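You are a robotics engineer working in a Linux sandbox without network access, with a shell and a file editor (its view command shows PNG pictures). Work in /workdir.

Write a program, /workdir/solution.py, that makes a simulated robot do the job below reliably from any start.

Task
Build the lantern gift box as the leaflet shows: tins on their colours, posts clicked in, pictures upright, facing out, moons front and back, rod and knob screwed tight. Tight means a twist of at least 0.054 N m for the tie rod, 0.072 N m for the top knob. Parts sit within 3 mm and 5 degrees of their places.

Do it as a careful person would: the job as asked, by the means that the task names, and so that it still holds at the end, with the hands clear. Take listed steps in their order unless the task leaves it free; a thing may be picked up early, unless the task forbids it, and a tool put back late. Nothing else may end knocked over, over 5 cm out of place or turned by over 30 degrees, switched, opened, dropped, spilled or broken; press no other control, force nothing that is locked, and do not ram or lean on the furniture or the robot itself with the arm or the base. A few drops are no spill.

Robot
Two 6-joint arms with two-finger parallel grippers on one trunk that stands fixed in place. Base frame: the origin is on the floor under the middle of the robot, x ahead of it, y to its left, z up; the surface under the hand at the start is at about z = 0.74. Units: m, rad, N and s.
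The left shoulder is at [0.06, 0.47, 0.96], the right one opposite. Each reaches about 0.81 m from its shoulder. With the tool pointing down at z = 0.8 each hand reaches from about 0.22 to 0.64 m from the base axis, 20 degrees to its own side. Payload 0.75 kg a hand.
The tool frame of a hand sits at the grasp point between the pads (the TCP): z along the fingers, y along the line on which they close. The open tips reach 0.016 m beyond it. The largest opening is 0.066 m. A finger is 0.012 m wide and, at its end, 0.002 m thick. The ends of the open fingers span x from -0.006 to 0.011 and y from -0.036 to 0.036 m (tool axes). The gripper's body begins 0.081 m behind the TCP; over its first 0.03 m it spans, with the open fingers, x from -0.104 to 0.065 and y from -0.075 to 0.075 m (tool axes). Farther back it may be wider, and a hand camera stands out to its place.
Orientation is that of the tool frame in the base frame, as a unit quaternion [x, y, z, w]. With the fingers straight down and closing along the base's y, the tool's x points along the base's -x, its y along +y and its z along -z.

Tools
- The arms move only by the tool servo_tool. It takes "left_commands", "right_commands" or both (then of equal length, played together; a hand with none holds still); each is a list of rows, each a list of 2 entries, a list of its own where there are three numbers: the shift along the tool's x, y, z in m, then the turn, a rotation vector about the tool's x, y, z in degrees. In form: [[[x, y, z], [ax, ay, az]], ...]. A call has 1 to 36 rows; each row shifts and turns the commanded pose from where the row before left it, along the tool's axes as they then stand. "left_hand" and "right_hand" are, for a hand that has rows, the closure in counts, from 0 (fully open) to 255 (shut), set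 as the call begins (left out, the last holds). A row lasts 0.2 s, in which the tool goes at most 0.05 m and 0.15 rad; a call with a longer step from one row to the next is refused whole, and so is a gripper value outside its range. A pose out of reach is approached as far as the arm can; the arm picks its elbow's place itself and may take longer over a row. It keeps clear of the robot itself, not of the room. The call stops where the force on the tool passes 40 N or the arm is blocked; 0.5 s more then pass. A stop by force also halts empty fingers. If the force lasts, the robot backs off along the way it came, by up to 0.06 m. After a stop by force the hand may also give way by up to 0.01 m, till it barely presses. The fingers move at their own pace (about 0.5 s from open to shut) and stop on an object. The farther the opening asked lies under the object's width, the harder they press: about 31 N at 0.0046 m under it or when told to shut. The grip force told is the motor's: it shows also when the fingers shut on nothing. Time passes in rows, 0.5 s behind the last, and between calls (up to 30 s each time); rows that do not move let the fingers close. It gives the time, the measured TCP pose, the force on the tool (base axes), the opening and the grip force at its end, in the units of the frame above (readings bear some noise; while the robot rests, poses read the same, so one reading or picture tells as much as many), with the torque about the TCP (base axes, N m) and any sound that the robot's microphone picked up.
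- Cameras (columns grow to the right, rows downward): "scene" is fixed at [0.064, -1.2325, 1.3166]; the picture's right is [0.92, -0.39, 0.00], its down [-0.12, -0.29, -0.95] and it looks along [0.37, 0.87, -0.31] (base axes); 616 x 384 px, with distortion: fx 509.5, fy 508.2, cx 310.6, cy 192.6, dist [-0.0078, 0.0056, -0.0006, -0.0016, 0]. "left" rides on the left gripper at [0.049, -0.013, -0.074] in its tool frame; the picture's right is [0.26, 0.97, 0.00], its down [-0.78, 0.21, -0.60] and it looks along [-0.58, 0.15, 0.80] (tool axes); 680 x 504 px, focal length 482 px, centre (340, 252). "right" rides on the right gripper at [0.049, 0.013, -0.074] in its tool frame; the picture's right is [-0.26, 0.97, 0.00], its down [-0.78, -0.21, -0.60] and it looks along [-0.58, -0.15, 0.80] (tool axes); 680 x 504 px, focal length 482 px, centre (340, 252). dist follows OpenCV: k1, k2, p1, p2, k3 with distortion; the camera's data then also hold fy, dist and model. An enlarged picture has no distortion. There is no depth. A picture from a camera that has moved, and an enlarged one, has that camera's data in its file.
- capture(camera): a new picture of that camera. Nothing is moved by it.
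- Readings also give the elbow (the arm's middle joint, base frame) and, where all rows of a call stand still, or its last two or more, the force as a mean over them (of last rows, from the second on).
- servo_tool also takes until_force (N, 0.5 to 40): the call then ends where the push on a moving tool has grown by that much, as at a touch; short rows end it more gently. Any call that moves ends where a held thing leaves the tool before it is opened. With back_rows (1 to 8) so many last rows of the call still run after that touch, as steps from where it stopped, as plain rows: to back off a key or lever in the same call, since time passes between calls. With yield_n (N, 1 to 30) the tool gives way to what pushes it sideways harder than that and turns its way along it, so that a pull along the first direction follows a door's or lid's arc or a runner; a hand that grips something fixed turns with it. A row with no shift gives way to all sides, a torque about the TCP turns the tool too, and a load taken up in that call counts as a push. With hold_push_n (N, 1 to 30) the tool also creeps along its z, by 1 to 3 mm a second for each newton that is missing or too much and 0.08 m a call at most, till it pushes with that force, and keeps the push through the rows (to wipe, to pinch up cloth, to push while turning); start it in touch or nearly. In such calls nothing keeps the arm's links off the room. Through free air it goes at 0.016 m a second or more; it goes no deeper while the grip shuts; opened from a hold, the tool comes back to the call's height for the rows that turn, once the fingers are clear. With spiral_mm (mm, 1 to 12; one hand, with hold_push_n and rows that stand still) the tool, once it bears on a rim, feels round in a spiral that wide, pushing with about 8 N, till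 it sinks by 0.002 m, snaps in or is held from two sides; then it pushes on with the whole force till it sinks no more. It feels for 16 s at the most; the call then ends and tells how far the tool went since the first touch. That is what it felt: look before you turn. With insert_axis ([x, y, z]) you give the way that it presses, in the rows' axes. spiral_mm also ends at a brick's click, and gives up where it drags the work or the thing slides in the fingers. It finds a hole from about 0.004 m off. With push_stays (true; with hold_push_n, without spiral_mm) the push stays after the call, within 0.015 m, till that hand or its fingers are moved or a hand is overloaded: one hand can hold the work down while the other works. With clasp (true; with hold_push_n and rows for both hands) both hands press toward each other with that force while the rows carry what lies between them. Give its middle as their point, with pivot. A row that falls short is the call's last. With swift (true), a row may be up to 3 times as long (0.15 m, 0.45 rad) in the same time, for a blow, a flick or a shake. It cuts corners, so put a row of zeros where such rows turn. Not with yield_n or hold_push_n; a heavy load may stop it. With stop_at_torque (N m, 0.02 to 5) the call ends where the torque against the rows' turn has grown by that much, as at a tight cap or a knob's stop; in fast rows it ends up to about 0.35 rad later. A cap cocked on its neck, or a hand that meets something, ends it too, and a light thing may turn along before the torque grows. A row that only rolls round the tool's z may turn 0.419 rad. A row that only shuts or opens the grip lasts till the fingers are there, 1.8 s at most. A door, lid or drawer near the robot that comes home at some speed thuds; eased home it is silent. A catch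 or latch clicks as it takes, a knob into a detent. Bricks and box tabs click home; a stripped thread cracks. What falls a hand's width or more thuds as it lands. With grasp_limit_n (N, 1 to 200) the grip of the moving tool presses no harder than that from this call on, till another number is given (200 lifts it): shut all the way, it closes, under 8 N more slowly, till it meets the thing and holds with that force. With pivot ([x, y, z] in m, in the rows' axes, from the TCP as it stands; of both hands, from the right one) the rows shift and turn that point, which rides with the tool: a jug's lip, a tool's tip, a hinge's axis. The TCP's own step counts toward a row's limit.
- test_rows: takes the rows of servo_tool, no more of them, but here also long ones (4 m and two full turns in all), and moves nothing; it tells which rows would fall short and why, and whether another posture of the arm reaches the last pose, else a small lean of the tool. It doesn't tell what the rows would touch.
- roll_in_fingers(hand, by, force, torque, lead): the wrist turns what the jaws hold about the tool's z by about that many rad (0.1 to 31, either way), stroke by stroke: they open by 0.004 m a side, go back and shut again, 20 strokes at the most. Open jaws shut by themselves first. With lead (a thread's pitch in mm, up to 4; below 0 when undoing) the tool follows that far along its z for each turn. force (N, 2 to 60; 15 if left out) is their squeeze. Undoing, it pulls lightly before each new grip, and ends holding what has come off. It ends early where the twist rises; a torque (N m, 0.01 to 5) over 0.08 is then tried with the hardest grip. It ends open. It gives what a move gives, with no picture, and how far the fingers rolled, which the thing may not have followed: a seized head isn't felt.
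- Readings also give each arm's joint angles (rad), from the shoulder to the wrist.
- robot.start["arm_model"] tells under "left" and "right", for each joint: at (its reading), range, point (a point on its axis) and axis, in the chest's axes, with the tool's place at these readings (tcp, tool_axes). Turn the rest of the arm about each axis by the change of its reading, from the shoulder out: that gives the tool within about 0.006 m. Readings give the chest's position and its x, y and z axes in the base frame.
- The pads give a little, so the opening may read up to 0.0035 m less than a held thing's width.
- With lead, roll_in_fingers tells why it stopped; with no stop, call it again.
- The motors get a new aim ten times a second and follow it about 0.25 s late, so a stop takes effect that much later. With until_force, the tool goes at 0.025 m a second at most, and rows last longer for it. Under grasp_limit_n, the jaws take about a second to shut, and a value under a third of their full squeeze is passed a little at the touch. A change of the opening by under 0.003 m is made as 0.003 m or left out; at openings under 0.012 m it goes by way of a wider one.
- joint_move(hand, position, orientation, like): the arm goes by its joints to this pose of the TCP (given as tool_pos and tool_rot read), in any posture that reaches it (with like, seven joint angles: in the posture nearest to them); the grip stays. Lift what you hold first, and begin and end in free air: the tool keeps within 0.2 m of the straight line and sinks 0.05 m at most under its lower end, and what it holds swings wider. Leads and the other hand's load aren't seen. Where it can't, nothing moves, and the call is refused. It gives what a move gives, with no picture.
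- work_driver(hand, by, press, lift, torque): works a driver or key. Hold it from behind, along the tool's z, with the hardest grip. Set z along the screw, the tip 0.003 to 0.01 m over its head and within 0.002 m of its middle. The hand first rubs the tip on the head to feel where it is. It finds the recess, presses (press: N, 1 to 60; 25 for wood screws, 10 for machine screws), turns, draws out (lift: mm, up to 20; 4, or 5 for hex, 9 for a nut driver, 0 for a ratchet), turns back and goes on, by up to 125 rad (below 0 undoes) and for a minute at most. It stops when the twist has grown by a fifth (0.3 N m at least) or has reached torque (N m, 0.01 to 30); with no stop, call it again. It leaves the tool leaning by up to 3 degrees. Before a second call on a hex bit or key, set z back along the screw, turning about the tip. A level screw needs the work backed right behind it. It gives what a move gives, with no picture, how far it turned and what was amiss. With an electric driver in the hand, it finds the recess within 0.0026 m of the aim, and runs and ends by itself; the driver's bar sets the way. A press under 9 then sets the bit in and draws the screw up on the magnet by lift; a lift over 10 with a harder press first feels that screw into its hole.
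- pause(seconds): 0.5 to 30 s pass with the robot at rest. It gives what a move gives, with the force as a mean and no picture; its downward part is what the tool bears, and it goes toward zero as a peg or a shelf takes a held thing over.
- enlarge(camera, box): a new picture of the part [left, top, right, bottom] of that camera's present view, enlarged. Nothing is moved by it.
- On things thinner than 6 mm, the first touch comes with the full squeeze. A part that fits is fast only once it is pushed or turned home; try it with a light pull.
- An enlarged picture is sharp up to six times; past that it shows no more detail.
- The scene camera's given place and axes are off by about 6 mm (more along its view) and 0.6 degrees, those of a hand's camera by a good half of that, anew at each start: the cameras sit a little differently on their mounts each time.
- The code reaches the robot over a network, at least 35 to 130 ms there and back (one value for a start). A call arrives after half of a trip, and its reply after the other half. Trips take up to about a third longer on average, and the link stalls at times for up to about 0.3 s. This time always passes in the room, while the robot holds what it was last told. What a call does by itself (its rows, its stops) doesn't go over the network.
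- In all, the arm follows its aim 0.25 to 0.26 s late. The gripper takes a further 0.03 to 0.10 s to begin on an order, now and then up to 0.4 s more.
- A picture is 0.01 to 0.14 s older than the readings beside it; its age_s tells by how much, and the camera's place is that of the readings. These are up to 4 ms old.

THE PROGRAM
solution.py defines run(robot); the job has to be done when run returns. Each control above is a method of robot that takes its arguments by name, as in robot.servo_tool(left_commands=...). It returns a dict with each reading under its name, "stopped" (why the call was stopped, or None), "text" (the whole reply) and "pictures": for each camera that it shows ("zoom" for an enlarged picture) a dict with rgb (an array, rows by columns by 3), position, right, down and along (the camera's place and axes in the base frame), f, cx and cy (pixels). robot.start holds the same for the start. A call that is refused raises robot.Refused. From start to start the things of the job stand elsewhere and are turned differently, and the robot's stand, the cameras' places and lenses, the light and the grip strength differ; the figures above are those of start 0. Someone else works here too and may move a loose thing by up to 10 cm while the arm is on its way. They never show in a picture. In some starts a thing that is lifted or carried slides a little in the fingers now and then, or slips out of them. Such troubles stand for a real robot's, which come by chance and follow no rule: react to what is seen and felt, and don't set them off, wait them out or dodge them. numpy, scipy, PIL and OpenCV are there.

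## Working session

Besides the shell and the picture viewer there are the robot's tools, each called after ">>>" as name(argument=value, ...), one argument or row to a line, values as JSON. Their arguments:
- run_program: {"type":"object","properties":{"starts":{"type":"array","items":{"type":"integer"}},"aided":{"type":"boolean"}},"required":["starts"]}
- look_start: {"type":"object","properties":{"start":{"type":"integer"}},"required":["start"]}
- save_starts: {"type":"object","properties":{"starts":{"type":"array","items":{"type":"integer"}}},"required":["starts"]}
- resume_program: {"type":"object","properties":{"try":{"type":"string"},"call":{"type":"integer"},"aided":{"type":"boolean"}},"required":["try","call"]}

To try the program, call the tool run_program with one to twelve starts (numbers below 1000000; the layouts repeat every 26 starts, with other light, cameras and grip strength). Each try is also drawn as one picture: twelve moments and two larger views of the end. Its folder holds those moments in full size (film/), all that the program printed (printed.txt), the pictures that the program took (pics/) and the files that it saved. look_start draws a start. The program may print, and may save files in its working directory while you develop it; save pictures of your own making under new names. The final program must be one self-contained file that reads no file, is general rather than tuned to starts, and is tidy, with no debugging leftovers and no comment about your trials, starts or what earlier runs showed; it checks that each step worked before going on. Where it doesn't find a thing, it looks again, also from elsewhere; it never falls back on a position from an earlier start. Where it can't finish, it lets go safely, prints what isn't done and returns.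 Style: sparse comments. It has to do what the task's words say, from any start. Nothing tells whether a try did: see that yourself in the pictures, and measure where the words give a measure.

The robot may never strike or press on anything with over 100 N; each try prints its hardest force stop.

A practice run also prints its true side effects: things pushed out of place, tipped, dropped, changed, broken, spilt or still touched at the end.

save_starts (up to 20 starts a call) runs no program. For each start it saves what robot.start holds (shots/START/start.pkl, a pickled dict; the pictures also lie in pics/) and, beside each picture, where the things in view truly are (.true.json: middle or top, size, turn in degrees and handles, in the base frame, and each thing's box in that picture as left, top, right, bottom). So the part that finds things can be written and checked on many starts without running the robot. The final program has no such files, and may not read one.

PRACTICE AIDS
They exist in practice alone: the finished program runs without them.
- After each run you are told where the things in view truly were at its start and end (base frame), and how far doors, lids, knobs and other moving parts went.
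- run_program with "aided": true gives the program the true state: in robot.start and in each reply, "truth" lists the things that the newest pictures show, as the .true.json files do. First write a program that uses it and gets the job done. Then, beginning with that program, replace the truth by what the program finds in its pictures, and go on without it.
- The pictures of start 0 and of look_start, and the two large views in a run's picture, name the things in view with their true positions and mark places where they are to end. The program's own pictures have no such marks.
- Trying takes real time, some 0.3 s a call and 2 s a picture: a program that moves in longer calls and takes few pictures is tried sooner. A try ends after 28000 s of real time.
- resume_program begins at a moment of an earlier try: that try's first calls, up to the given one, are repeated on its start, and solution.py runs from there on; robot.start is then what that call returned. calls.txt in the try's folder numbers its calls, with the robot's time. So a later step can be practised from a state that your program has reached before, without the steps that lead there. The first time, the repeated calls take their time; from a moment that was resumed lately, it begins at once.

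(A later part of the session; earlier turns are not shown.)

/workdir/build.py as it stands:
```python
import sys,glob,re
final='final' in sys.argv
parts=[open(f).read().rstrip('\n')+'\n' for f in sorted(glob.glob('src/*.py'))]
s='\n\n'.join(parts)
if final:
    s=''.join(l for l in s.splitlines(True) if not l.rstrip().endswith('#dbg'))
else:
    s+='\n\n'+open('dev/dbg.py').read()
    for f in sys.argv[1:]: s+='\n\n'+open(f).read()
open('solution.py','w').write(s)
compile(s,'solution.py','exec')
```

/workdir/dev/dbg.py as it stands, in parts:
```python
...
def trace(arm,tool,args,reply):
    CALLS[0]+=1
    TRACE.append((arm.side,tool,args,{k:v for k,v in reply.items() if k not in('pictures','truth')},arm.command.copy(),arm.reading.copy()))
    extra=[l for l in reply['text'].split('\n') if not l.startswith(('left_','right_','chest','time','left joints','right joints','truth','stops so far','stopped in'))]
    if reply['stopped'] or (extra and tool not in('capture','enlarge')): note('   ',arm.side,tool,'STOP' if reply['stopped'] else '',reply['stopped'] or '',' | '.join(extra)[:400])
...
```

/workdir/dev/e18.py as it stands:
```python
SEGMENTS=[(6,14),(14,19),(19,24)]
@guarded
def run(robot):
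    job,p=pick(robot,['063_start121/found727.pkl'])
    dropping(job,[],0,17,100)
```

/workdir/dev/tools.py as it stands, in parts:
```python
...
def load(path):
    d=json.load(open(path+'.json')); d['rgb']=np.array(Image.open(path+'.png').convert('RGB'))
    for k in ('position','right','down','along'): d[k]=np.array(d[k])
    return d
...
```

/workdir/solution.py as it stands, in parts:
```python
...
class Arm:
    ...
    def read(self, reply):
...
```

```bash
cd /workdir && sed -n 400,796p src/g_job.py; cat src/h_run.py
```

```text
    def place_post(self, i):
        arm, post = self.left, self.posts[i]
        if post.parent is not self.base:
            sockets = [np.array(corner) * MM for corner in square(SOCKET, DECK - TENON)]
            socket = max((p for p in sockets if all(norm(other.T[:3, 3] - p) > 0.01 for other in self.posts[:i])),
                         key=lambda p: apply(self.base.pose, p) @ [0.2, 1, 0])
            grips = [(tilt + h / 3, frame(EZ * h * MM, aim(heading * DEG, tilt * DEG)))
                     for heading in (-90, 0, 90) for tilt in (0, 5, 12, 20, 28) for h in (90, 110, 125)]
            places = [self.base.pose @ level(*socket, k * np.pi / 2) for k in range(4)]
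            self.hold(arm, post, [(*grip, place) for grip in grips for place in places], 0.034, (0.045, 0.08))
            mouth = self.lead_in(arm, post, TENON, square(5.9, 0), 15, 2.4)
            arm.snapped = False
            for force in (8, 13, 18, 23, 28):
                if mouth.push(0, 0, -TENON, force=(0, 0, -force))[2] < -TENON - 4 or arm.snapped:
                    break
            note("   snapped", arm.snapped, force, mouth.state)  #dbg
            post.fast = arm.snapped
            if not post.fast:
                self.watch(arm, post)
                if norm(mouth.state[:2]) > 3 or mouth.state[2] > -7:
                    raise Trouble("a post doesn't sink into its socket")
            self.release(arm, post, 0.034, 0.17 - post.grip[2, 3])
        if not post.fast:
            self.press_home(arm, post)

    def press_home(self, arm, post):
        """Presses on a post's top with the shut fingers till it clicks."""
        top, R = apply(post.pose, EZ * POST_HEIGHT * MM), (post.pose @ post.grip)[:3, :3]
        T = frame(top - R @ FINGERTIP, R)
        self.travel(arm, arm.solve(shifted(T, EZ * 0.02), np.zeros(6)))
        arm.grip(0.0)
        arm.settle(shifted(T, EZ * 0.008), top + EZ * 0.008, (1, 1, 3), 4)
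        arm.snapped = False
        arm.follow(arm.line(T, 0.003), touching=True)
        for force in (8, 14, 20, 26, 32):
            if arm.snapped or arm.follow([arm.solve(T) + arm.strain(-force * EZ, top)], touching=True):
                break
        note("   pressed", arm.snapped, force, arm.force, untwist(inv(T) @ arm.pose) / spread(1, 1))  #dbg
        arm.ease()
        arm.lift(0.025)
        post.fast = arm.snapped
        if not post.fast:
            raise Trouble("a post doesn't click")

    def seek(self, mouth):
        """Rubs a held nut over the end of its screw till it drops on."""
        arm, part = mouth.arm, mouth.part
        for attempt in range(6):
            self.mind(arm, part)
            mouth.hover(0, 0, 3)
            mouth.push(0, 0, 0, wait=False)
            depth = mouth.push(0, 0, -0.5, force=(0, 0, -2))[2]
            for n, x in enumerate((0, 0.8, 1.6, 0, -0.8, -1.6)):
                if depth > -1.3:
                    depth = mouth.push(x, 2.5 * (-1) ** n, -1, force=(0, 0.7 * (-1) ** n, -2), step=1.5)[2]
            mouth.push(0, 0, -2.5, force=(0, 0, -5 if depth < -1.3 else -2))
            self.mind(arm, part, 0.007)
            note("   seen", mouth.state)  #dbg
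            if -6 < mouth.state[2] < -1.8 and norm(mouth.state[:2]) < 2.5:
                part.parent, part.T, arm.load = self.base, part.goal, None
                return
            mouth.withdraw(8)
        raise Trouble(f"the {part.name} doesn't find its thread")

    def screw(self, arm, part, free_run, tight, squeeze=200):
        """Screws a part down; near its seat in short strokes, since slipping fingers soon wander off it."""
        height, twists = (part.pose @ part.grip)[2, 3] + 0.006, []

        def centre(within):
            arm.settle(frame((*self.base.place[:2], height), aim(yaw_of(arm.pose @ frame(R=aim(0).T)))), within=(within, within, 4), tries=3)
        while len(twists) < 32:
            turn, before = min(2.7 - arm.wound, max(0.45, free_run - part.turned)), arm.wound
            if turn > 0.5:
                if arm.roll(turn, turn / (2 * np.pi) * MM, 0.2, stop_at_torque=0.04):
                    free_run = min(free_run, part.turned + 6)
                else:
                    part.drags.append(arm.torque[2])
            else:
                arm.roll(turn, 0.0, 0.06)
                twists.append(arm.torque[2] - np.median(part.drags or [0.1]))
            part.turned += arm.wound - before
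            note("   turned", round(part.turned, 2), arm.torque[2], arm.opening, np.array(twists[-1:]))  #dbg
            arm.grip(part.width + 0.02)
            if len(twists) > 3 and np.mean(twists[-4:]) > 0.8 * tight and sorted(twists)[-2] > 1.3 * tight:
                break
            if arm.wound > 2.1:
                centre(3)
                arm.roll(-2.7 - arm.wound)
            centre(1.3)
            arm.grip(0.0, squeeze)
            if arm.opening < 0.4 * part.width:
                raise Missing(part, "isn't between the fingers")
            arm.follow([arm.q + arm.strain(-4 * EZ, arm.pose[:3, 3])], touching=True, still=0)
        else:
            arm.grip(part.width + 0.02)
            if np.mean(twists[-12:]) < 0.7 * tight:
                raise Trouble(f"the {part.name} doesn't get tight")
        arm.lift(part.shape.skin[:, 2].max() + 0.025 - part.grip[2, 3])
        if not self.seated(arm.mate, part):
            raise Missing(part, "isn't in its place")

    def place_rod(self):
        arm, rod = self.left, self.rod
        if rod.parent is self.base:
            self.grasp(arm, rod, rod.grip, 0.034)
        else:
            square_on, foot = wrap(yaw_of(self.base.T), np.pi / 2), apply(self.base.pose, EZ * DECK * MM)
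            options = [(h / 3, frame(EZ * h * MM, aim(heading * DEG)), level(*foot, square_on - heading * DEG))
                       for heading in range(-180, 180, 15) for h in (162, 175, 190)]
            self.hold(arm, rod, options, 0.034, (0.035, 0.08))
            mouth = Mouth(arm, rod, self.base, (0, 0, 0), STUD, square_on - yaw_of(self.base.pose @ rod.goal))
            self.travel(arm, arm.solve(mouth.tool(0, 0, 75), np.zeros(6)))
            self.observe(arm, [mouth.pose[:3, 3] + np.array(p) * MM for z in (2, 20, 40) for p in square(4, z)], [mouth.tool(0)])
            self.mind(arm, rod)
            mouth.hover(0, 0, 14)
            self.seek(mouth)
        self.screw(arm, rod, 35, 0.054)

    @staticmethod
    def edge_grip(offset, tilt, depth):
        """On a panel's top edge, the hand tilted in the panel's plane."""
        return frame(np.array([0, offset, PANEL_HEIGHT - depth]) * MM, aim(-np.pi / 2, tilt * DEG))

    def find_grooves(self, mouth, tip):
        """One low corner of the panel finds its groove first, then the other."""
        mouth.hover(-2, 0, 4, 0, tip)
        mouth.push(-2, 0, 0, 0, tip, wait=False)
        if not any(mouth.push(-2, y, -2, 0, tip, force=(0, 0.25 * y, -2), step=1.5)[2] < -2.5 for y in (0, 2.5, -2.5)):
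            return False
        if not any(mouth.push(0.5, y, -7, 0, tip, force=(1.2, 0.2 * y, -1.5), step=1.5)[0] > -2 for y in (0, 2.5, -2.5)):
            return False
        for yaw in (0, 1.5, -1.5, 2.5, -2.5):
            state = mouth.push(0.5, 0, -9, 0, 0.5, yaw, force=(1.0, 0, -2), step=1.0)
            if state[2] + 2.1 * state[4] < -3:
                break
        self.watch(mouth.arm, mouth.part)
        x, y, z, _, tip, yaw = mouth.state
        note("   seen", mouth.state)  #dbg
        return (max(z, z + 2.1 * tip) < -2 and max(abs(x), abs(y), abs(y - 2.1 * yaw)) < 5
                and mouth.push(0, 0, -18, force=(0, 0, -1.5), step=5)[2] < -13)

    def slot_panel(self, arm, panel):
        depth, tip = POST_HEIGHT - TENON, 3.0
        mouth = max((Mouth(arm, panel, self.base, (0, y, 0), depth) for y in (-60.4, 60.4)),
                    key=lambda m: self.ease_of(arm, [m.tool(-2, 0, 24, 0, tip)]))
        self.travel(arm, arm.solve(mouth.tool(-2, 0, 24, 0, tip), np.zeros(6)))
        points = [apply(mouth.pose, np.array([x, y, z]) * MM) for x in (5, -10, -110, -126) for y in (-4, 4) for z in (2, 40)]
        self.observe(arm, points, [mouth.tool(0, 0, 10), mouth.tool(0, 0, -depth)], False)
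        for attempt in range(4):
            self.mind(arm, panel)
            if self.find_grooves(mouth, tip):
                break
            mouth.withdraw(12)
        else:
            raise Trouble("a panel doesn't find its grooves")
        mouth.glide((-35, -55, -75, -95, -112, 5 - depth))
        self.watch(arm, panel)
        note("   seen", mouth.state)  #dbg
        if mouth.state[2] > 10 - depth or norm(mouth.state[:2]) > 8:
            raise Trouble("a panel sticks in its grooves")
        self.release(arm, panel, 0.03, 0.05)

    @property
    def stop(self):
        """On the table, in the middle of the base's left side, x outward."""
        return level(*self.base.place[:2], TABLE, np.pi / 2 + wrap(yaw_of(self.base.T), np.pi / 2)) @ frame(EX * 0.085)

    def wipe(self, panel, holds, *stops):
        """Draws the open fingertips through these poses, lightly pressed down; gives the pose that they got to."""
        arm, G, _, path = self.reach_for(self.arms, panel, holds, [stops[0]] + way_through(*stops), (0, 10, 20, 30))
        arm.wipe(path[1:])
        return arm.chain.pose(path[-1]) @ inv(G)

    def way_to_stop(self, panel, shift=0.0):
        """The room for steering a flat panel, by one of its edges, square against the base; and its poses on that way."""
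        stop, ways = self.stop, []
        x, y, _ = apply(inv(stop), panel.middle + shift)
        with_fingers = np.array(ring(PANEL_HALF / MM, 8) + square(36, 8, 50)) * MM
        for yaw in turn_about(EZ, stop[:3, 0], panel.T[:3, 2]) % (np.pi / 2) - np.array([0, np.pi / 2]):
            pivot = frame(EY * np.sign(yaw) * np.clip((x - PANEL_HALF) / (abs(np.sin(yaw)) + 1e-6), 0, 0.16))
            arc = [level(x, y, 0.002, yaw) @ pivot @ level(0, 0, 0, -s * yaw) @ inv(pivot) for s in np.linspace(0, 1, 5)]
            poses = [stop @ T for T in arc + [level(PANEL_HALF, arc[-1][1, 3], 0.002)]]
            room = min(self.rack.shape.gap(apply(inv(self.rack.T) @ T, with_fingers), 0.02) for T in poses)
            room = min(room, 0.04 - abs(arc[-1][1, 3]), x - PANEL_HALF + 0.015 - 0.11 * abs(np.sin(yaw)), apply(poses[0], 0.076 * EX)[0] - 0.235)
            ways.append((room - 0.003 * abs(yaw), yaw, poses))
        return max(ways, key=lambda way: way[0])

    def drag_panel(self, panel):
        """Presses the fingertips on a fallen panel and draws it to the free table beside the base."""
        up = panel.T[:3, 0] * np.sign(panel.T[2, 0])
        point = panel.middle + 0.0015 * up + (up[2] < 0.9) * 0.035 * unit(up * up[2] - EZ)
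        shifts = [np.r_[spot - panel.middle[:2], 0] for spot in itertools.product(np.arange(0.25, 0.34, 0.01), np.arange(0.17, 0.36, 0.02))]
        shift = max(shifts, key=lambda shift: self.way_to_stop(panel, shift)[0] - 0.04 * norm(shift) + self.whim() * MM)
        swept = np.vstack([apply(panel.T, panel.shape.skin) + s * shift + 0.015 * EZ for s in np.linspace(0.2, 1, 9)])
        if self.base.shape.gap(apply(inv(self.base.T), swept), 0.01) < -0.008:
            raise Trouble("a fallen panel is hemmed in")
        holds = [(0, level(0, 0, 0, heading * DEG), 0.02) for heading in range(0, 360, 30)]
        panel.T = self.wipe(panel, holds, frame(point), frame(point + shift + 0.005 * unit(shift))) @ frame(-point) @ panel.T

    def push_panel(self, panel, yaw, poses):
        holds = [(0, level(PANEL_HALF + 0.005, np.clip(-0.05 * yaw, -0.016, 0.016), 0, heading), 0.04) for heading in (0, np.pi)]
        self.wipe(panel, holds, poses[0] @ frame(0.01 * EX), *poses, *[poses[-1] @ frame(x * EX) for x in (-0.008, 0.015)])
        panel.T = poses[-1] @ inv(poses[0]) @ panel.T

    def tip_up(self, arm, panel):
        """Tips a panel up about the edge that bears on the base, till the opposite one is between the fingers.

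        A corner of the outer fingertip lifts that edge by friction, while the hand rocks to get the other corner under it.
        """
        opening, slope = 0.03, 65
        x, y, _ = apply(inv(self.stop), panel.middle)
        hinge = self.stop @ frame(EY * y)
        lying = np.rint(hinge[:3, :3].T @ panel.T[:3, :3])
        length = 2 * PANEL_HALF + 0.0036 * (2 * abs(lying[0, 2]) - 1)

        def tool(side, radius, rise, yaw=0.0, roll=0.0):
            R = rot(EZ * yaw * DEG) @ rot(EX * roll * DEG) @ rot(EY * (90 - slope) * DEG) @ aim(-side * np.pi / 2)
            return hinge @ frame((length + radius) * rot(-EY * rise * DEG)[:, 0] - R @ (FINGERTIP + EY * side * opening / 2), R)
        ways = []
        for side, rock in itertools.product((1, -1), (1, -1)):
            stops = [shifted(tool(side, radius, rise, rock * yaw, rock * roll), EZ * 0.003) for radius, rise, yaw, roll in (
                (x + 0.012 - length / 2, 0, 8, 0), (-0.011, 0, 8, 0), (-0.011, 5, 8, 10), (-0.011, 11, 8, 30), (-0.011, 17, -16, 30),
                (-0.012, 35, -8, 15), (-0.014, slope - 10, 0, 0))]
            poses = [stops[0]] + [blend(a, b, s / n) for a, b, n in zip(stops, stops[1:], (5, 2, 3, 3, 5, 5)) for s in range(1, n + 1)]
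            path = arm.sweep(poses, 0.0, 0.98)
            if len(path) == len(poses):
                room = min(self.gap(arm, q + arm.chain.strain(q, 10 * EZ), [panel], opening, 0.02, False) + 0.02 * (n < 11) for n, q in enumerate(path))
                note("      way", side, rock, room / MM, np.array(path).min(0), np.array(path).max(0))  #dbg
                ways.append((room - 0.002 * side * lying[2, 0] - 0.003 * np.abs(np.diff(path, axis=0)).sum(), side, path))
        if not ways:
            raise Trouble("the panel is out of reach")
        _, side, path = max(ways, key=lambda way: way[0])
        arm.grip(opening)
        self.travel(arm, arm.solve(shifted(arm.chain.pose(path[0]), EZ * 0.04), path[0]))
        arm.touch(path[0])
        path = [q + arm.q - path[0] for q in path]
        arm.follow([q + arm.strain(-3 * EZ) for q in path[1:6]], touching=True)
        note("      tip0", apply(inv(hinge) @ arm.pose, FINGERTIP + EY * side * opening / 2) / MM, arm.force)  #dbg
        for a, b in SEGMENTS:  #dbg
            arm.follow(path[a:b], touching=True, still=0)  #dbg
            note("      tip", apply(inv(hinge) @ arm.pose, FINGERTIP + EY * side * opening / 2) / MM, (arm.pose - arm.chain.pose(path[b - 1]))[:3, 3] / MM, arm.force)  #dbg
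            arm.mate.capture()  #dbg
            note("      true", [t["centre"] for t in TRUTH if "panel" in t["name"] and t["centre"][1] > 0.08])  #dbg
        arm.grip(0.0)
        note("   gripped", arm.opening / MM)  #dbg
        if arm.opening < 0.4 * panel.width:
            raise Missing(panel, "isn't between the fingers")
        panel.origin = hinge @ frame(0.0015 * EX, rot(-EY * slope * DEG)) @ frame(EX * length / 2, lying) @ frame(-panel.shape.core)
        G = inv(panel.origin) @ tool(side, -0.014, slope) @ frame(EY * side * opening / 2)
        panel.parent, panel.T, arm.load = arm.hand, self.shut_on(arm, panel.origin, G), panel
        arm.move(shifted(arm.pose, 0.02 * (hinge[:3, 0] + EZ)), 0.005)

    def pick_up_panel(self, arm, panel):
        for attempt in range(7):
            (room, yaw, poses), (x, y, z) = self.way_to_stop(panel), apply(inv(self.stop), panel.middle)
            if z < 0.006 and abs(x - PANEL_HALF) < 0.012 and abs(y) < 0.045 and abs(yaw) < 6 * DEG:
                self.observe(arm, apply(panel.T, panel.shape.skin[::10]), [frame(panel.middle + EZ * 0.05, aim(0.0))])  #dbg
                return self.tip_up(arm, panel)
            if z < 0.006 and room > 0.001:
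                self.push_panel(panel, yaw, poses)
            else:
                self.drag_panel(panel)
            self.find_loose(panel)
        raise Trouble("a fallen panel can't be picked up")

    def right_panel(self, arm, panel, side):
        """Stands a held panel on one edge after the other, the fingers going from corner to corner, till its foot is down."""
        core, wrist = frame(panel.shape.core), turn_about(EX, EZ, -panel.T[2, :3])
        for k in range(int(abs(wrist) / (np.pi / 2) + 0.38), 0, -1):
            up = np.sign(wrist) * k * np.pi / 2
            panel.grip = core @ frame(R=rot(EX * up * (1 - 0.5 / k))) @ side @ frame(EZ * 0.064, aim(-np.pi / 2))
            self.regrip(arm, panel, frame(EZ * (PANEL_HALF + 0.0018 * (-1) ** k), rot(-EX * up)) @ inv(core))
            panel.grip = None

    def place_panel(self, i):
        arm, panel = self.left, self.panels[i]
        if panel.parent is self.base:
            return
        if arm.load is None:
            sides = [frame(R=R) @ frame(np.array([-SOCKET, 0, DECK]) * MM) for R in quarters()]
            sides = [T for T in sides if (abs(T[:3, 0] @ self.front) > 0.5) == (panel in self.moons)
                     and not any(other.parent is self.base and np.allclose(other.T, T) for other in self.panels)]
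            panel.goal = min(sides, key=lambda T: apply(self.base.pose @ T, (0, 0, 0)) @ [-1, 1, 0])
            panel.grip = None
            options = [((offset == 0) * 5 - depth, self.edge_grip(offset, tilt, depth), None) for offset in (0, 20, 40) for tilt in (25, 35, 45) for depth in (9, 16)]
            self.bring_rack(panel, [G for _, G, _ in options])
            if panel.parent is None:
                core = frame(panel.shape.core)
                turns = [core @ frame(R=rot(EX * k * np.pi / 2) @ R) @ inv(core) for k in range(4) for R in quarters()[::2]]
                options = [(cost + 5 * (A[0, 0] < 0), A @ G, None) for A in turns if (panel.T @ A)[2, 2] > 0.6 for cost, G, _ in options]
            try:
                self.take(arm, panel, options, 0.04, (0.028, 0), axial=True)
            except NoGrip:
                if panel.parent is self.rack:
                    raise
                self.pick_up_panel(arm, panel)
        side = level(0, 0, 0, np.pi * (panel.T[1, 0] < 0))
        self.right_panel(arm, panel, side)
        place = self.base.pose @ panel.goal

        def ease(G):
            return self.ease_of(arm, [shifted(place @ G, EZ * h) for h in (0.003, 0.157)], [panel], 0.012)
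        if panel.grip is None or ease(panel.grip) == -np.inf:
            grips = [(depth, side @ self.edge_grip(offset, tilt, depth))
                     for offset in (-15, 0, 15) for tilt in (-35, -25, 25, 35, 45, 52) for depth in (9, 16)]
            panel.grip = max(grips, key=lambda g: 0.25 * g[0] + ease(g[1]))[1]
        note("   side", place[:3, 3], panel.grip[:3, 3] / MM, panel.grip[:3, 2])  #dbg
        if self.has_slid(panel):
            self.regrip(arm, panel)
        self.slot_panel(arm, panel)

    def place_roof(self, roof, size, rest):
        """Threads a roof over the rod, down to what it rests on, so many mm above the deck."""
        arm, depth, (_, _, eave, _, foot, _) = self.right, ROD_HEIGHT - rest, size
        if roof.parent is self.base:
            return
        if arm.load is None and roof.grip is None:
            self.find_roofs([roof])
        goal, opening, turns = frame(EZ * (DECK + rest - eave) * MM), roof.width + 0.02, [frame(R=R) for R in quarters()]
        options = [(tilt, A @ frame(EZ * (foot + 17) * MM, aim(0, tilt * DEG)), self.base.pose @ goal @ B)
                   for A in turns for B in turns for tilt in range(5, 35, 5)]
        self.hold(arm, roof, options, opening, (0.06, (depth + 25) * MM))
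        mouth = Mouth(arm, roof, self.base, (0, 0, eave), depth, 0.0)
        self.travel(arm, arm.solve(mouth.tool(0, 0, eave + 16), np.zeros(6)))
        points = [self.base.place + np.array(p) * MM for z in (DECK + 70, DECK + 135, DECK + ROD_HEIGHT + 20) for p in square(80, z)]
        self.observe(arm, points, [mouth.tool(0, 0, 20), mouth.tool(0, 0, -depth)], False)
        for attempt in range(4):
            self.mind(arm, roof)
            mouth.hover(0, 0, 4)
            if mouth.wiggle(-6, -3.5) and mouth.wiggle(-26, -21.5):
                break
            mouth.withdraw(10)
        else:
            raise Trouble(f"the {roof.name} doesn't go over the rod")
        rim = eave - depth
        mouth.glide(np.linspace(-26, rim + 6, int(depth / 20) + 1)[1:])
        for attempt in range(3):
            self.watch(arm, roof)
            if mouth.state[2] > rim + 16:
                raise Trouble(f"the {roof.name} sticks on the rod")
            mouth.last = np.r_[mouth.state, 0, 0, 0]
            if any(mouth.push(0, 0, rim - 3, 0, 0, yaw, force=(0, 0, -1.5), step=1.5)[2] < rim - 2 for yaw in (0, 1, -1, 2, -2, 3, -3)):
                mouth.push(0, 0, -depth, force=(0, 0, -3))
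            self.watch(arm, roof)
            note("   seen", mouth.state)  #dbg
            if mouth.state[2] < 2.5 - depth:
                break
            arm.ease()
            arm.lift(0.005, step=0.004, still=2)
        else:
            raise Trouble(f"the {roof.name} doesn't settle")
        self.release(arm, roof, opening, (depth - foot + 30) * MM)

    def stand_knob(self):
        """Takes the lying knob with the hand tilted one way, and stands it on the table with the hand tilted the other."""
        arm, knob = self.right, self.knob
        middle, axis = apply(knob.T, KNOB_MIDDLE), knob.T[:3, 2]
        side = unit(np.cross(EZ, axis))
        R = np.c_[np.cross(side, axis), side, axis]
        knob.T = frame(middle - R @ KNOB_MIDDLE, R)

        def grip(tilt, roll):
            R = aim(0, tilt * DEG, roll)
            return frame(KNOB_MIDDLE - 0.009 * R[:, 2], R)
        spots = [level(0.31, y, TABLE, yaw * DEG) for y in (-0.27, -0.35) for yaw in range(0, 360, 30)]
        options = [(0, G, spot) for G in (grip(52, 0), grip(40, np.pi)) for spot in spots]
        lying = [level(0.36, -0.3, TABLE + 0.0144, yaw * DEG) @ frame(R=rot(EY * np.pi / 2)) @ frame(-KNOB_MIDDLE) for yaw in (-45, 0, 60, 120)]
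        options += [(200, grip(90, roll), place) for roll in (0, np.pi) for place in lying]
        knob.grip = None
        self.put_down(arm, knob, self.take(arm, knob, options, 0.056, (0.05, 0.04))[1])

    def place_knob(self):
        arm, knob = self.right, self.knob
        if knob.parent is self.base:
            self.grasp(arm, knob, knob.grip, 0.056)
        else:
            if knob not in self.things:
                self.find_knob()
            if arm.load is not None and knob.grip is None:
                self.put_down(arm, knob, knob.origin)
            for attempt in range(4):
                if arm.load is None and knob.T[2, 2] < 0.9:
                    self.stand_knob()
                    if not self.study_knob(apply(knob.T, KNOB_MIDDLE)):
                        raise Missing(knob)
            if arm.load is None:
                if knob.T[2, 2] < 0.9:
                    raise Trouble("the knob won't stand")
                knob.T = frame(apply(knob.T, KNOB_MIDDLE) - KNOB_MIDDLE)
            square_on, foot = wrap(yaw_of(self.base.T), np.pi / 2), apply(self.base.pose, EZ * (DECK + KNOB_SEAT) * MM)
            options = [(0, frame(EZ * 0.028, aim(heading * DEG)), level(*foot, square_on - heading * DEG)) for heading in range(-180, 180, 15)]
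            self.hold(arm, knob, options, 0.056, (0.04, 0.025))
            mouth = Mouth(arm, knob, self.base, (0, 0, 0), ROD_HEIGHT - KNOB_SEAT, square_on - yaw_of(self.base.pose @ knob.goal))
            self.travel(arm, arm.solve(mouth.tool(0, 0, 16), np.zeros(6)))
            self.observe(arm, [mouth.pose[:3, 3] + np.array(p) * MM for z in (-30, -5, 20) for p in square(16, z)], [mouth.tool(0)], False)
            self.seek(mouth)
        self.screw(arm, knob, 39, 0.072, 14)
class Lantern(Job):
    done = 0

    def steps(self):
        step = functools.partial
        return [("finding the rack", self.survey_rack), ("finding the base", self.survey_base),
                ("finding the roofs", step(self.find_roofs, self.roofs)), ("the base", self.place_base),
                *[(f"the {colour} tin", step(self.place_tin, i)) for i, colour in enumerate(COLOURS)],
                *[(f"post {i + 1}", step(self.place_post, i)) for i in range(4)],
                ("the tie rod", self.place_rod),
                *[(f"panel {n + 1}", step(self.place_panel, i)) for n, i in enumerate((1, 0, 3, 2))],
                ("the large roof", step(self.place_roof, self.roofs[0], LARGE_ROOF, 130)),
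                ("the small roof", step(self.place_roof, self.roofs[1], SMALL_ROOF, 174)),
                ("the top knob", self.place_knob), ("putting the rack back", self.return_rack)]

    def recover(self):
        """Gets the hands clear and finds what has gone astray."""
        for arm in self.arms:
            arm.ease()
            if arm.load is None and arm.opening < 0.05:
                arm.grip(arm.opening + 0.016)
            self.back_off(arm)
        while self.astray:
            body = self.astray[-1]
            if body in (self.base, self.rack):
                self.relocate(body)
            else:
                self.find_part(body)
            self.astray.remove(body)

    def persist(self, step):
        """Tries a step till it works, looking from other places each time; gives the last trouble if it never does."""
        self.stray, self.astray, last = 0.0, [], None
        for attempt in range(10):
            try:
                if attempt:
                    self.stray = self.dice.uniform(-18, 18) if attempt > 1 else 0.0
                    self.recover()
                if self.done > 3:
                    self.place_base(0.018)
                step()
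                return None
            except Exception as trouble:
                last = trouble
                note("RETRY", trouble if isinstance(trouble, Trouble) else "CRASH " + repr(trouble), [f"{f.name}:{f.lineno}" for f in __import__("traceback").extract_tb(trouble.__traceback__)][1:])  #dbg
                if isinstance(trouble, Missing) and trouble.body not in self.astray:
                    self.astray.append(trouble.body)
        return last

    def let_go(self, arm):
        """Puts what the hand holds back where it came from, and clears the hand."""
        self.astray = []
        self.recover()
        if arm.load is not None:
            part = arm.load
            self.put_down(arm, part, part.origin)
            self.recover()
        self.rest(arm)

    def build(self):
        steps = self.steps()
        while self.done < len(steps):
            note("STEP", self.done, steps[self.done][0])  #dbg
            trouble = self.persist(steps[self.done][1])
            if trouble:
                print(f"Stopped because {trouble}. Not done: {', '.join(name for name, _ in steps[self.done:])}.")
                break
            self.done += 1
            save(self, f"step{self.done}")  #dbg
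        for arm in self.arms:
            try:
                self.let_go(arm)
            except Exception as trouble:
                print(f"The {arm.side} hand isn't parked because {trouble}.")


def run(robot):
    Lantern(robot).build()
```

```bash
cd /workdir && python build.py dev/aided.py dev/res.py dev/drop.py dev/e18.py && python -c "import ast;ast.parse(open('solution.py').read());print('ok')"; cat tmp/sh.sh
```

```text
ok
#!/bin/bash
# usage: sh.sh RUN FROM TO [exclude]
awk -v a=$2 -v b=$3 '{ if (match($0,/^\[[0-9]+\]/)) { n=substr($0,2,RLENGTH-2)+0 } if (n>=a && n<=b) print }' /workdir/runs/$1/log.txt | grep -vE "viewpoint|^ \[|SAVED|candidate${4:+|$4}" | sed -E 's/  +/ /g; s/\[ /[/g; s/([0-9]\.[0-9]{2})[0-9]+/\1/g' | cut -c1-${W:-190}
```

>>> resume_program(
  try="063_start121",
  call=727,
  aided=true,
)

```text
start 121: the program ran to its end; ended at 1617 s after 118 calls; force stops 2, the hardest at 45 N; side effects: none; picture: runs/064_start121/film.png
truly, at the start (base frame, m): lantern base middle [0.527, -0.011, 0.76], turned -103.0 degrees; tea tin middle [0.446, 0.222, 0.799], turned -92.0 degrees; tea tin middle [0.451, 0.358, 0.799], turned -92.0 degrees; tea tin middle [0.443, 0.154, 0.799], turned -92.0 degrees; tea tin middle [0.448, 0.29, 0.799], turned -92.0 degrees; moon panel middle [0.605, 0.318, 0.815], turned -92.0 degrees; blossom panel middle [0.599, 0.182, 0.815], turned -92.0 degrees; moon panel middle [0.667, 0.315, 0.815], turned -92.0 degrees; blossom panel middle [0.662, 0.179, 0.815], turned -92.0 degrees; large roof middle [0.64, -0.245, 0.775], turned -90.0 degrees; small roof middle [0.424, -0.194, 0.766], turned 87.0 degrees; corner post middle [0.524, 0.305, 0.825], turned -92.0 degrees;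 corner post middle [0.522, 0.253, 0.825], turned -92.0 degrees; corner post middle [0.52, 0.201, 0.825], turned -92.0 degrees; corner post middle [0.518, 0.149, 0.825], turned -92.0 degrees; tie rod middle [0.526, 0.357, 0.852], turned -92.0 degrees
truly, at the end (base frame, m): lantern base middle [0.279, -0.008, 0.76], turned -91.0 degrees; tea tin middle [0.251, 0.022, 0.8], turned -91.0 degrees; tea tin middle [0.25, -0.037, 0.8], turned -93.0 degrees; tea tin middle [0.308, -0.037, 0.8], turned -136.0 degrees; tea tin middle [0.309, 0.021, 0.8], turned -91.0 degrees; moon panel middle [0.345, -0.008, 0.836], turned 90.0 degrees; blossom panel middle [0.278, -0.073, 0.836], turned -1.0 degrees; moon panel middle [0.213, -0.006, 0.836], turned -91.0 degrees; blossom panel middle [0.289, 0.279, 0.804], turned -150.0 degrees; large roof middle [0.64, -0.245, 0.775], turned -90.0 degrees; small roof middle [0.424, -0.194, 0.766], turned 87.0 degrees; corner post middle [0.212, -0.073, 0.83], turned 89.0 degrees; corner post middle [0.344, -0.075, 0.83], turned 89.0 degrees; corner post middle [0.214, 0.059, 0.83], turned -92.0 degrees; corner post middle [0.346, 0.057, 0.83], turned -91.0 degrees; tie rod middle [0.279, -0.008, 0.879], turned -76.0 degrees
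panel 4 capped
```

```bash
cd /workdir && W=220 bash tmp/sh.sh 064_start121 727 860; ls runs/064_start121/pics | tail -30
```

```text
[727] RESTORED 063_start121/found727.pkl
[727] STEP 16 panel 4
[728] way 1 1 20.0 [0.52 0.19 1.83 0.58 0.3 -0.48] [0.82 0.6 2.39 1.33 1.17 0.34]
[731] settle 1 [0.02 -1.73 0.78] [-0.36 -0.21 0.17]
[732] settle 1 [0.81 1.2 1.08] [0.19 -0.23 0.05]
[733] touched [0.06 2.96 -0.17] [-2.09 2.76 5.43]
[734] tip0 [129.22 -4.82 3.23] [-4.1 13.2 7.8]
[735] tip [116.11 -2.48 40.47] [0.33 -3.27 5.27] [-5.6 3.3 2.3]
[736] true [[0.22, 0.15, 0.74]]
[737] tip [98.16 -4.32 71.95] [1.95 -3.27 4.14] [5.6 -3.4 -2.7]
[738] true [[0.22, 0.15, 0.74]]
[739] tip [68.9 -3.94 98.67] [0.71 -0.74 2.73] [4.5 -4.8 -2.9]
[740] true [[0.22, 0.15, 0.74]]
[741] gripped 0.0
[741] RETRY the panel isn't between the fingers ['place_panel:2540', 'pick_up_panel:2502', 'tip_up:2491']
[748] seated panel (69, 0.21) [0.05 1.15 0.25 -0.78 0.42 -0.05] [-2.41 1. -0.42 0.03 0.05 0.27]
[750] seated panel (40, 0.13) [0.26 -0.08 -0.03 -0.14 -0.1 0.56] [-2.54 0.83 -1.61 -0.04 0.02 0.25]
[752] sight left rack 437 0.98 [-0.42 -0.33 -0.04 -0.03 0.05 -0. ]
[756] study panel [-1.6, -0.4] (243, 0.31) [286.9 79.6 834.97] [-0.01 0.01 1. ] -2.6
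[756] study panel [-1.5, -1.6, 1.3, 1.3] (127, 0.42) [226.96 150.8 791. ] [-0.77 -0.08 0.63] -2.5
[756] study panel [-1.1, -0.8, 0.8, 3.9] (198, 0.99) [220.56 150.92 740.54] [-0.11 -0.99 -0. ] -1.5
[756] study panel [-1.0, -0.8, 2.3, 2.7] (163, 0.76) [218.95 149.92 760.07] [0.95 -0.1 -0.29] -0.1
[756] study panel [0.3, -1.7, 4.1, 4.1] (216, 0.99) [215.7 151.96 748.19] [0.99 -0.11 0. ] 1.3
[756] study panel [4.3, 4.1, 0.1, 9.5, 2.8, -0.0, 4.1, 4.0] (488, 0.89) [220.46 151.22 740.97] [0.11 0.99 0. ] -1.0
[756] blobs [(0.44, array([228.62, 153.48, 790.18])), (0.42, array([238.27, 144.72, 741.52])), (0.39, array([219.01, 152.33, 771.85])), (0.38, array([218.48, 150.33, 747.43]))] 488 0.89
[756] TRUTH (True, None) blossom panel [0.22, 0.15, 0.74] -6.0 err [0.46 1.22 -0.03] axis [0.11 0.99 0. ] None
[756] hold left [1.49 0.86 14.38] [-0.3 -0.17 -0.94] 6 6
[759] settle 1 [-1.39 0.73 -0.43] [0.15 -0.12 -0.18]
[760] settle 1 [0.34 0.17 -0.29] [0.24 -0.48 0.23]
[761] touched [0.99 -0.74 2.35] [-1.08 2.83 6.16]
[762] wiped [-7.25 -11.59 2.78] [-6.77 2.25 10.16]
[767] study panel [3.9, 9.3] (623, 0.87) [268.17 163.57 741.24] [0.1 0.99 0.01] -1.2
[767] study panel [9.5, 2.2, -0.6, 5.8, 5.7, -0.4, 2.3, 3.3] (619, 0.86) [268.16 163.57 741.25] [0.1 0.99 0.01] -1.2
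[767] blobs [(0.67, array([265.59, 169.04, 768.78])), (0.66, array([267.06, 168.6 , 745.59])), (0.64, array([263.35, 178.67, 787.48])), (0.5, array([245.86, 182.93, 798.8 ]))] 619 0.86
[767] TRUTH (True, None) blossom panel [0.26, 0.16, 0.74] -6.0 err [1.16 1.57 0.25] axis [0.1 0.99 0.01] None
[767] hold left [63.9 4.21 14.1 ] [0. 0. -1.] 10 10
[770] settle 1 [0.31 0.19 -0.08] [0.5 -0.15 0.45]
[771] settle 1 [0.42 1.42 0.69] [0.1 -0.06 -0.15]
[772] touched [0.54 1.85 -1.47] [-0.37 -0.14 5.41]
[773] wiped [4.01 -0.64 -1.23] [1.97 -4. 1.54]
[778] study panel [8.9, 8.5] (531, 0.84) [268.28 144.23 741.73] [0.01 1. 0.01] -0.3
[778] study panel [8.9, 4.3, -1.3, 3.3, 3.4, -1.2, 4.4, 3.4] (532, 0.84) [268.28 144.22 741.72] [0.01 1. 0.01] -0.3
[778] blobs [(0.75, array([276.35, 145.04, 751.97])), (0.72, array([257.58, 150.03, 764.37])), (0.65, array([252.84, 161.71, 781.65])), (0.62, array([274.62, 160.12, 776.26]))] 532 0.84
[778] TRUTH (True, None) blossom panel [0.26, 0.14, 0.74] -1.0 err [0.28 0.22 0.72] axis [0.01 1. 0.01] None
[779] way 1 1 20.0 [0.54 0.17 1.88 0.58 0.28 -0.54] [0.85 0.57 2.42 1.42 1.15 0.37]
[782] settle 1 [0.91 0.05 0.43] [0.31 -0.18 0.04]
[783] settle 1 [0.67 0.13 1.23] [0.06 -0.39 0.08]
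[784] touched [0.48 0.79 -0.07] [-1.54 2.11 5.52]
[785] left servo_tool STOP stopped in row 5 (left hand): the force on the tool passed its limit at 45 N (the readings are from after the stop); the commanded pose is now the measured one 
[785] tip0 [134.81 -1.73 3.41] [0.8 -0.8 1.7]
[786] tip [109.6 -0.92 37.82] [1.04 0.25 0.5 ] [-4.9 3.4 2.6]
[787] true [[0.26, 0.14, 0.74]]
[788] tip [93.27 -1.9 71.79] [1.91 0.15 1.95] [5.7 -4.1 -2.2]
[789] true [[0.26, 0.14, 0.74]]
[790] tip [63.21 -1.15 99.84] [1.4 -0.96 3.04] [6.1 -4. -2.9]
[791] true [[0.26, 0.14, 0.74]]
[792] gripped 0.0
[792] RETRY the panel isn't between the fingers ['place_panel:2540', 'pick_up_panel:2502', 'tip_up:2491']
[799] seated panel (49, 0.13) [0.38 0.1 0.24 -0.03 -0.11 0.04] [-2.13 1.2 -0.52 -0.01 0.04 0.2 ]
[801] seated panel (27, 0.09) [-0.35 -0.12 0. -0.14 0.2 0.14] [-2.94 0.55 -1.42 -0.14 -0.03 0.33]
[803] sight left rack 417 0.89 [0.84 -2.47 -2.95 -0.4 -0.58 -0.07]
[807] study panel [-1.1, -1.5] (121, 0.21) [280.03 61.91 833.08] [0.02 -0.01 1. ] -6.4
[807] study panel [-0.3, -0.3, 4.2, 4.2] (264, 0.79) [271.54 143.44 735.36] [-1. 0.01 0.08] -12.0
[807] study panel [2.1, 1.5, -0.8, -1.0] (187, 0.49) [267.43 147.71 761.81] [-0.93 0.02 -0.36] -3.4
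[807] study panel [2.4, 1.8, -1.2, -1.5] (190, 0.52) [281.76 152.46 783.29] [-0.74 0.01 0.68] -1.5
[807] study panel [-0.4, -0.1, -2.9, -2.4] (81, 0.24) [274.22 151.44 741.58] [-0.38 0.92 -0.05] -3.3
[807] study panel [-1.8] (101, 0.14) [273.96 133.72 740.71] [0.98 -0.19 -0.05] -13.2
[807] study panel [-1.5] (104, 0.14) [259.51 150.5 742.93] [0.7 0.71 -0.05] -10.0
[807] study panel [10.2] (691, 0.89) [269. 145.31 742.09] [0.02 1. 0.01] -0.8
[807] study panel [4.6, 9.5, -0.7, 3.4, 3.6, -0.8, 1.5, 4.3] (681, 0.88) [269. 145.35 742.22] [0.02 1. 0.01] -0.9
[807] blobs [(0.59, array([270.05, 143.36, 741.5 ])), (0.55, array([267.67, 148.57, 763.22])), (0.52, array([279.82, 152.71, 789.53])), (0.43, array([284.17, 157.23, 745.41]))] 681 0.88
[807] TRUTH (True, None) blossom panel [0.26, 0.14, 0.74] -1.0 err [1. 1.35 1.22] axis [0.02 1. 0.01] None
[808] way 1 1 20.0 [0.54 0.17 1.88 0.58 0.28 -0.54] [0.85 0.57 2.42 1.41 1.15 0.37]
[811] settle 1 [0.67 -0.81 0.49] [-0.2 -0.41 0.03]
[812] settle 1 [-0.91 1.4 -0.85] [0.46 0.22 0.06]
[813] touched [-1.71 2.69 0.08] [-2.58 3.11 5.31]
[814] tip0 [125.63 -1.05 3.17] [-6.7 13.8 12.7]
[815] tip [117.63 -2.27 37.69] [0.7 -4.84 2.85] [-4. 3.3 1.8]
[816] true [[0.26, 0.13, 0.76]]
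[817] tip [98.91 -3.29 71.22] [1.62 -4.7 3.99] [5.8 -4.3 -3.2]
[818] true [[0.26, 0.13, 0.77]]
[819] tip [66.92 -3.41 99.24] [0.6 -3.88 3.54] [4.3 -3.3 -3. ]
[820] true [[0.26, 0.11, 0.79]]
[821] gripped 2.2
[822] side [0.28 0.06 0.77] [0. -15. 112.] [-0. 0.42 -0.91]
[822] spot [0.29 0.28 0.74] -59.99
[825] stood [3.94 -0.41 1.17 0.22 -0.37 -0.28] [-0.08 -0.06 7.25]
[828] settle 0 [-0.78 0.25 0.09] [-0.09 -0.01 -0.07]
[828] OUTCOME panel 4 None capped 101
[833] settle 1 [-0.4 0.37 -0.86] [0.1 -0.03 -0.18]
[834] settle 0 [0.58 0.33 0.78] [0.08 -0.02 -0.04]
[845] END real 238 [82. 0.] cpu 26
828_left.json
828_left.png
830_left.json
830_left.png
839_left.json
839_left.png
841_left.json
841_left.png
850_right.json
850_right.png
852_right.json
852_right.png
854_right.json
854_right.png
862_left.json
862_left.png
864_left.json
864_left.png
866_left.json
866_left.png
869_left.json
869_left.png
871_left.json
871_left.png
880_right.json
880_right.png
882_right.json
882_right.png
884_right.json
884_right.png
```

```bash
cd /workdir && ls runs/064_start121/pics | tr '\n' ' ' | sed 's/\.json//g' | tr ' ' '\n' | grep png | tr '\n' ' '; cat tmp/crop.py | head -30; python - <<'E'
import pickle
t=pickle.load(open('/workdir/runs/064_start121/trace.pkl','rb'))
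print(type(t),len(t)); print(t[0] if isinstance(t,list) else list(t)[:5])
E
```

```text
788_left.png 798_right.png 800_right.png 802_right.png 810_left.png 812_left.png 814_left.png 816_left.png 818_left.png 828_left.png 830_left.png 839_left.png 841_left.png 850_right.png 852_right.png 854_right.png 862_left.png 864_left.png 866_left.png 869_left.png 871_left.png 880_right.png 882_right.png 884_right.png # crop.py RUN call x y z half [call ...] : raw pictures cropped around a point
exec(open('/workdir/tmp/ft.py').read().split("if __name__")[0])
out=[]
a=sys.argv[1:]
while a:
    run,K,c,x,y,z,h=a[:7]; a=a[7:]
    job=unp(f'/workdir/runs/{run}/step{K}.pkl'); shapes(job); P,R=maps(run); v=kept(job,P,R,int(c))
    u=v.project(np.array([float(x),float(y),float(z)])).astype(int); h=int(h)
    im=np.pad(v.rgb,((300,300),(300,300),(0,0)))[u[1]+300-h:u[1]+300+h,u[0]+300-h:u[0]+300+h]
    out.append(cv2.resize(im,(400,400),interpolation=cv2.INTER_CUBIC))
while len(out)%4: out.append(out[0]*0)
Image.fromarray(np.vstack([np.hstack(out[i:i+4]) for i in range(0,len(out),4)])).save('/workdir/tmp/m.png')
<class 'list'> 95
('right', 'servo_tool', {'right_commands': [[[-0.021370186507635003, 0.01613733634629766, 0.0018870250869025273], [-0.4485878931235426, 0.422299848804616, -7.826807315005937]], [[-0.0182515333964057, 0.011929293252468054, 2.7852329085753524e-05], [-0.2267360594825521, -0.09784478915636752, -7.000734568941972]], [[-0.01922875768387247, 0.011082856060280366, 0.0011309503301544233], [-0.21957976422803682, -0.1073259162407115, -6.998587393541467]], [[-0.020126935698835516, 0.010152420300709064, 0.0022399878657108907], [-0.2123597800089537, -0.11635042403606354, -6.996403466735683]], [[-0.020938671747699138, 0.009148305735731832, 0.003351122432794007], [-0.20509718832195786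, -0.12497234840944677, -6.994182824652074]], [[-0.02165802942567791, 0.008081503668944334, 0.004460484352058813], [-0.19780370049858986, -0.133245561015846, -6.991925523464698]], [[-0.02228059497768118, 0.006963466661211171, 0.005564190912915823], [-0.19048187973727307, -0.14122258838211343, -6.989631639232731]], [[-0.022803510096346166, 0.005805892020792902, 0.006658360626752291], [-0.1831254944179089, -0.1489534714645275, -6.9873012676296735]], [[-0.023225473529211255, 0.0046205035386301385, 0.0077391275350895405], [-0.17571999705417343, -0.15648467931232984, -6.984934523566958]], [[-0.023546711524419034, 0.0034188360023599262, 0.008802655519413616], [-0.168243121884053, -0.16385808976664637, -6.98253154071796]], [[-0.023768917807567472, 0.002212026988421878, 0.009845152559543324], [-0.16066559282664278, -0.17111004929178725, -6.980092470949333]], [[-0.02389516443699366, 0.0010106202999839442, 0.010862884887663293], [-0.15295193235366275, -0.17827052308365857, -6.977617483666386]], [[-0.023929785516520224, -0.00017561480901612248, 0.011852190985643052], [-0.14506136075220483, -0.18536234553296144, -6.975106765082333]], [[-0.023878236339443665, -0.0013378448027031031, 0.012809495373967472], [-0.13694877429570365, -0.1924005799591016, -6.972560517419495]], [[-0.023746931081923273, -0.002468310009241803, 0.013731322141339652], [-0.12856579000798002, -0.19939199527709153, -6.969978958053489]], [[-0.023543062645442064, -0.003560436811589518, 0.014614308165098788], [-0.11986184400331136, -0.20633466593418232, -6.967362318609295]], [[-0.023274408655413553, -0.004608921502456675, 0.015455215973666947], [-0.1107853298227598, -0.21321770006582608, -6.9647108440226395]], [[0.0, 0.0, 0.0], [0.0, 0.0, 0.0]], [[0.0, 0.0, 0.0], [0.0, 0.0, 0.0]], [[0.0, 0.0, 0.0], [0.0, 0.0, 0.0]], [[0.0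, 0.0, 0.0], [0.0, 0.0, 0.0]], [[0.0, 0.0, 0.0], [0.0, 0.0, 0.0]]]}, {'stopped': None, 'text': "time: 1374.4\nleft_tool_pos: [0.1521, 0.0866, 0.9416]\nleft_tool_rot: [0.217, 0.976, 0.008, 0.006]\nleft_wrist_force: [-0.4, 3.4, -0.7]\nleft_mean force: [-0.69, 5.21, -0.83]\nleft_torque: [-0.04, -0.02, -0.04]\nleft_opening: 0.0659\nleft_grasp_force: 0.0\nleft_joint angles: [1.344, 0.187, 0.0, 1.733, -0.019, 1.232, 0.911]\nleft_elbow: [0.086, 0.359, 1.244]\nright_tool_pos: [0.3677, -0.0376, 0.956]\nright_tool_rot: [0.907, -0.42, -0.016, -0.004]\nright_wrist_force: [-3.1, -4.4, -0.6]\nright_mean force: [-3.93, -5.4, -0.88]\nright_torque: [-0.05, 0.06, -0.08]\nright_opening: 0.0659\nright_grasp_force: 0.1\nright_joint angles: [0.941, 0.656, 0.0, 0.934, 0.033, 1.55, -1.335]\nright_elbow: [0.196, -0.284, 1.1611]\nright joints allow a turn about the tool's z of: [4.363, -1.571]\nchest position: [-0.0001, 0.0, 0.9601]\nchest axes: [[1.0, 0.0, 0.0], [0.0, 1.0, 0.0], [0.0, 0.0, 1.0]]\nstops so far: 1, the hardest at 40 N", 'time': 1374.4, 'left_tool_pos': [0.1521, 0.0866, 0.9416], 'left_tool_rot': [0.217, 0.976, 0.008, 0.006], 'left_wrist_force': [-0.4, 3.4, -0.7], 'left_mean force': [-0.69, 5.21, -0.83], 'left_torque': [-0.04, -0.02, -0.04], 'left_opening': 0.0659, 'left_grasp_force': 0.0, 'left_joint angles': [1.344, 0.187, 0.0, 1.733, -0.019, 1.232, 0.911], 'left_elbow': [0.086, 0.359, 1.244], 'right_tool_pos': [0.3677, -0.0376, 0.956], 'right_tool_rot': [0.907, -0.42, -0.016, -0.004], 'right_wrist_force': [-3.1, -4.4, -0.6], 'right_mean force': [-3.93, -5.4, -0.88], 'right_torque': [-0.05, 0.06, -0.08], 'right_opening': 0.0659, 'right_grasp_force': 0.1, 'right_joint angles': [0.941, 0.656, 0.0, 0.934, 0.033, 1.55, -1.335], 'right_elbow': [0.196, -0.284, 1.1611], "right joints allow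 a turn about the tool's z of": [4.363, -1.571], 'chest position': [-0.0001, 0.0, 0.9601], 'chest axes': [[1.0, 0.0, 0.0], [0.0, 1.0, 0.0], [0.0, 0.0, 1.0]], 'stops so far': '1, the hardest at 40 N'}, array([ 0.28662398, -0.36463037,  1.85340126, -0.04421564,  1.6468639 ,
        0.09047463]), array([ 0.94022052,  0.65624799,  0.9339684 ,  0.03261185,  1.54986219,
       -1.3350736 ]))
```

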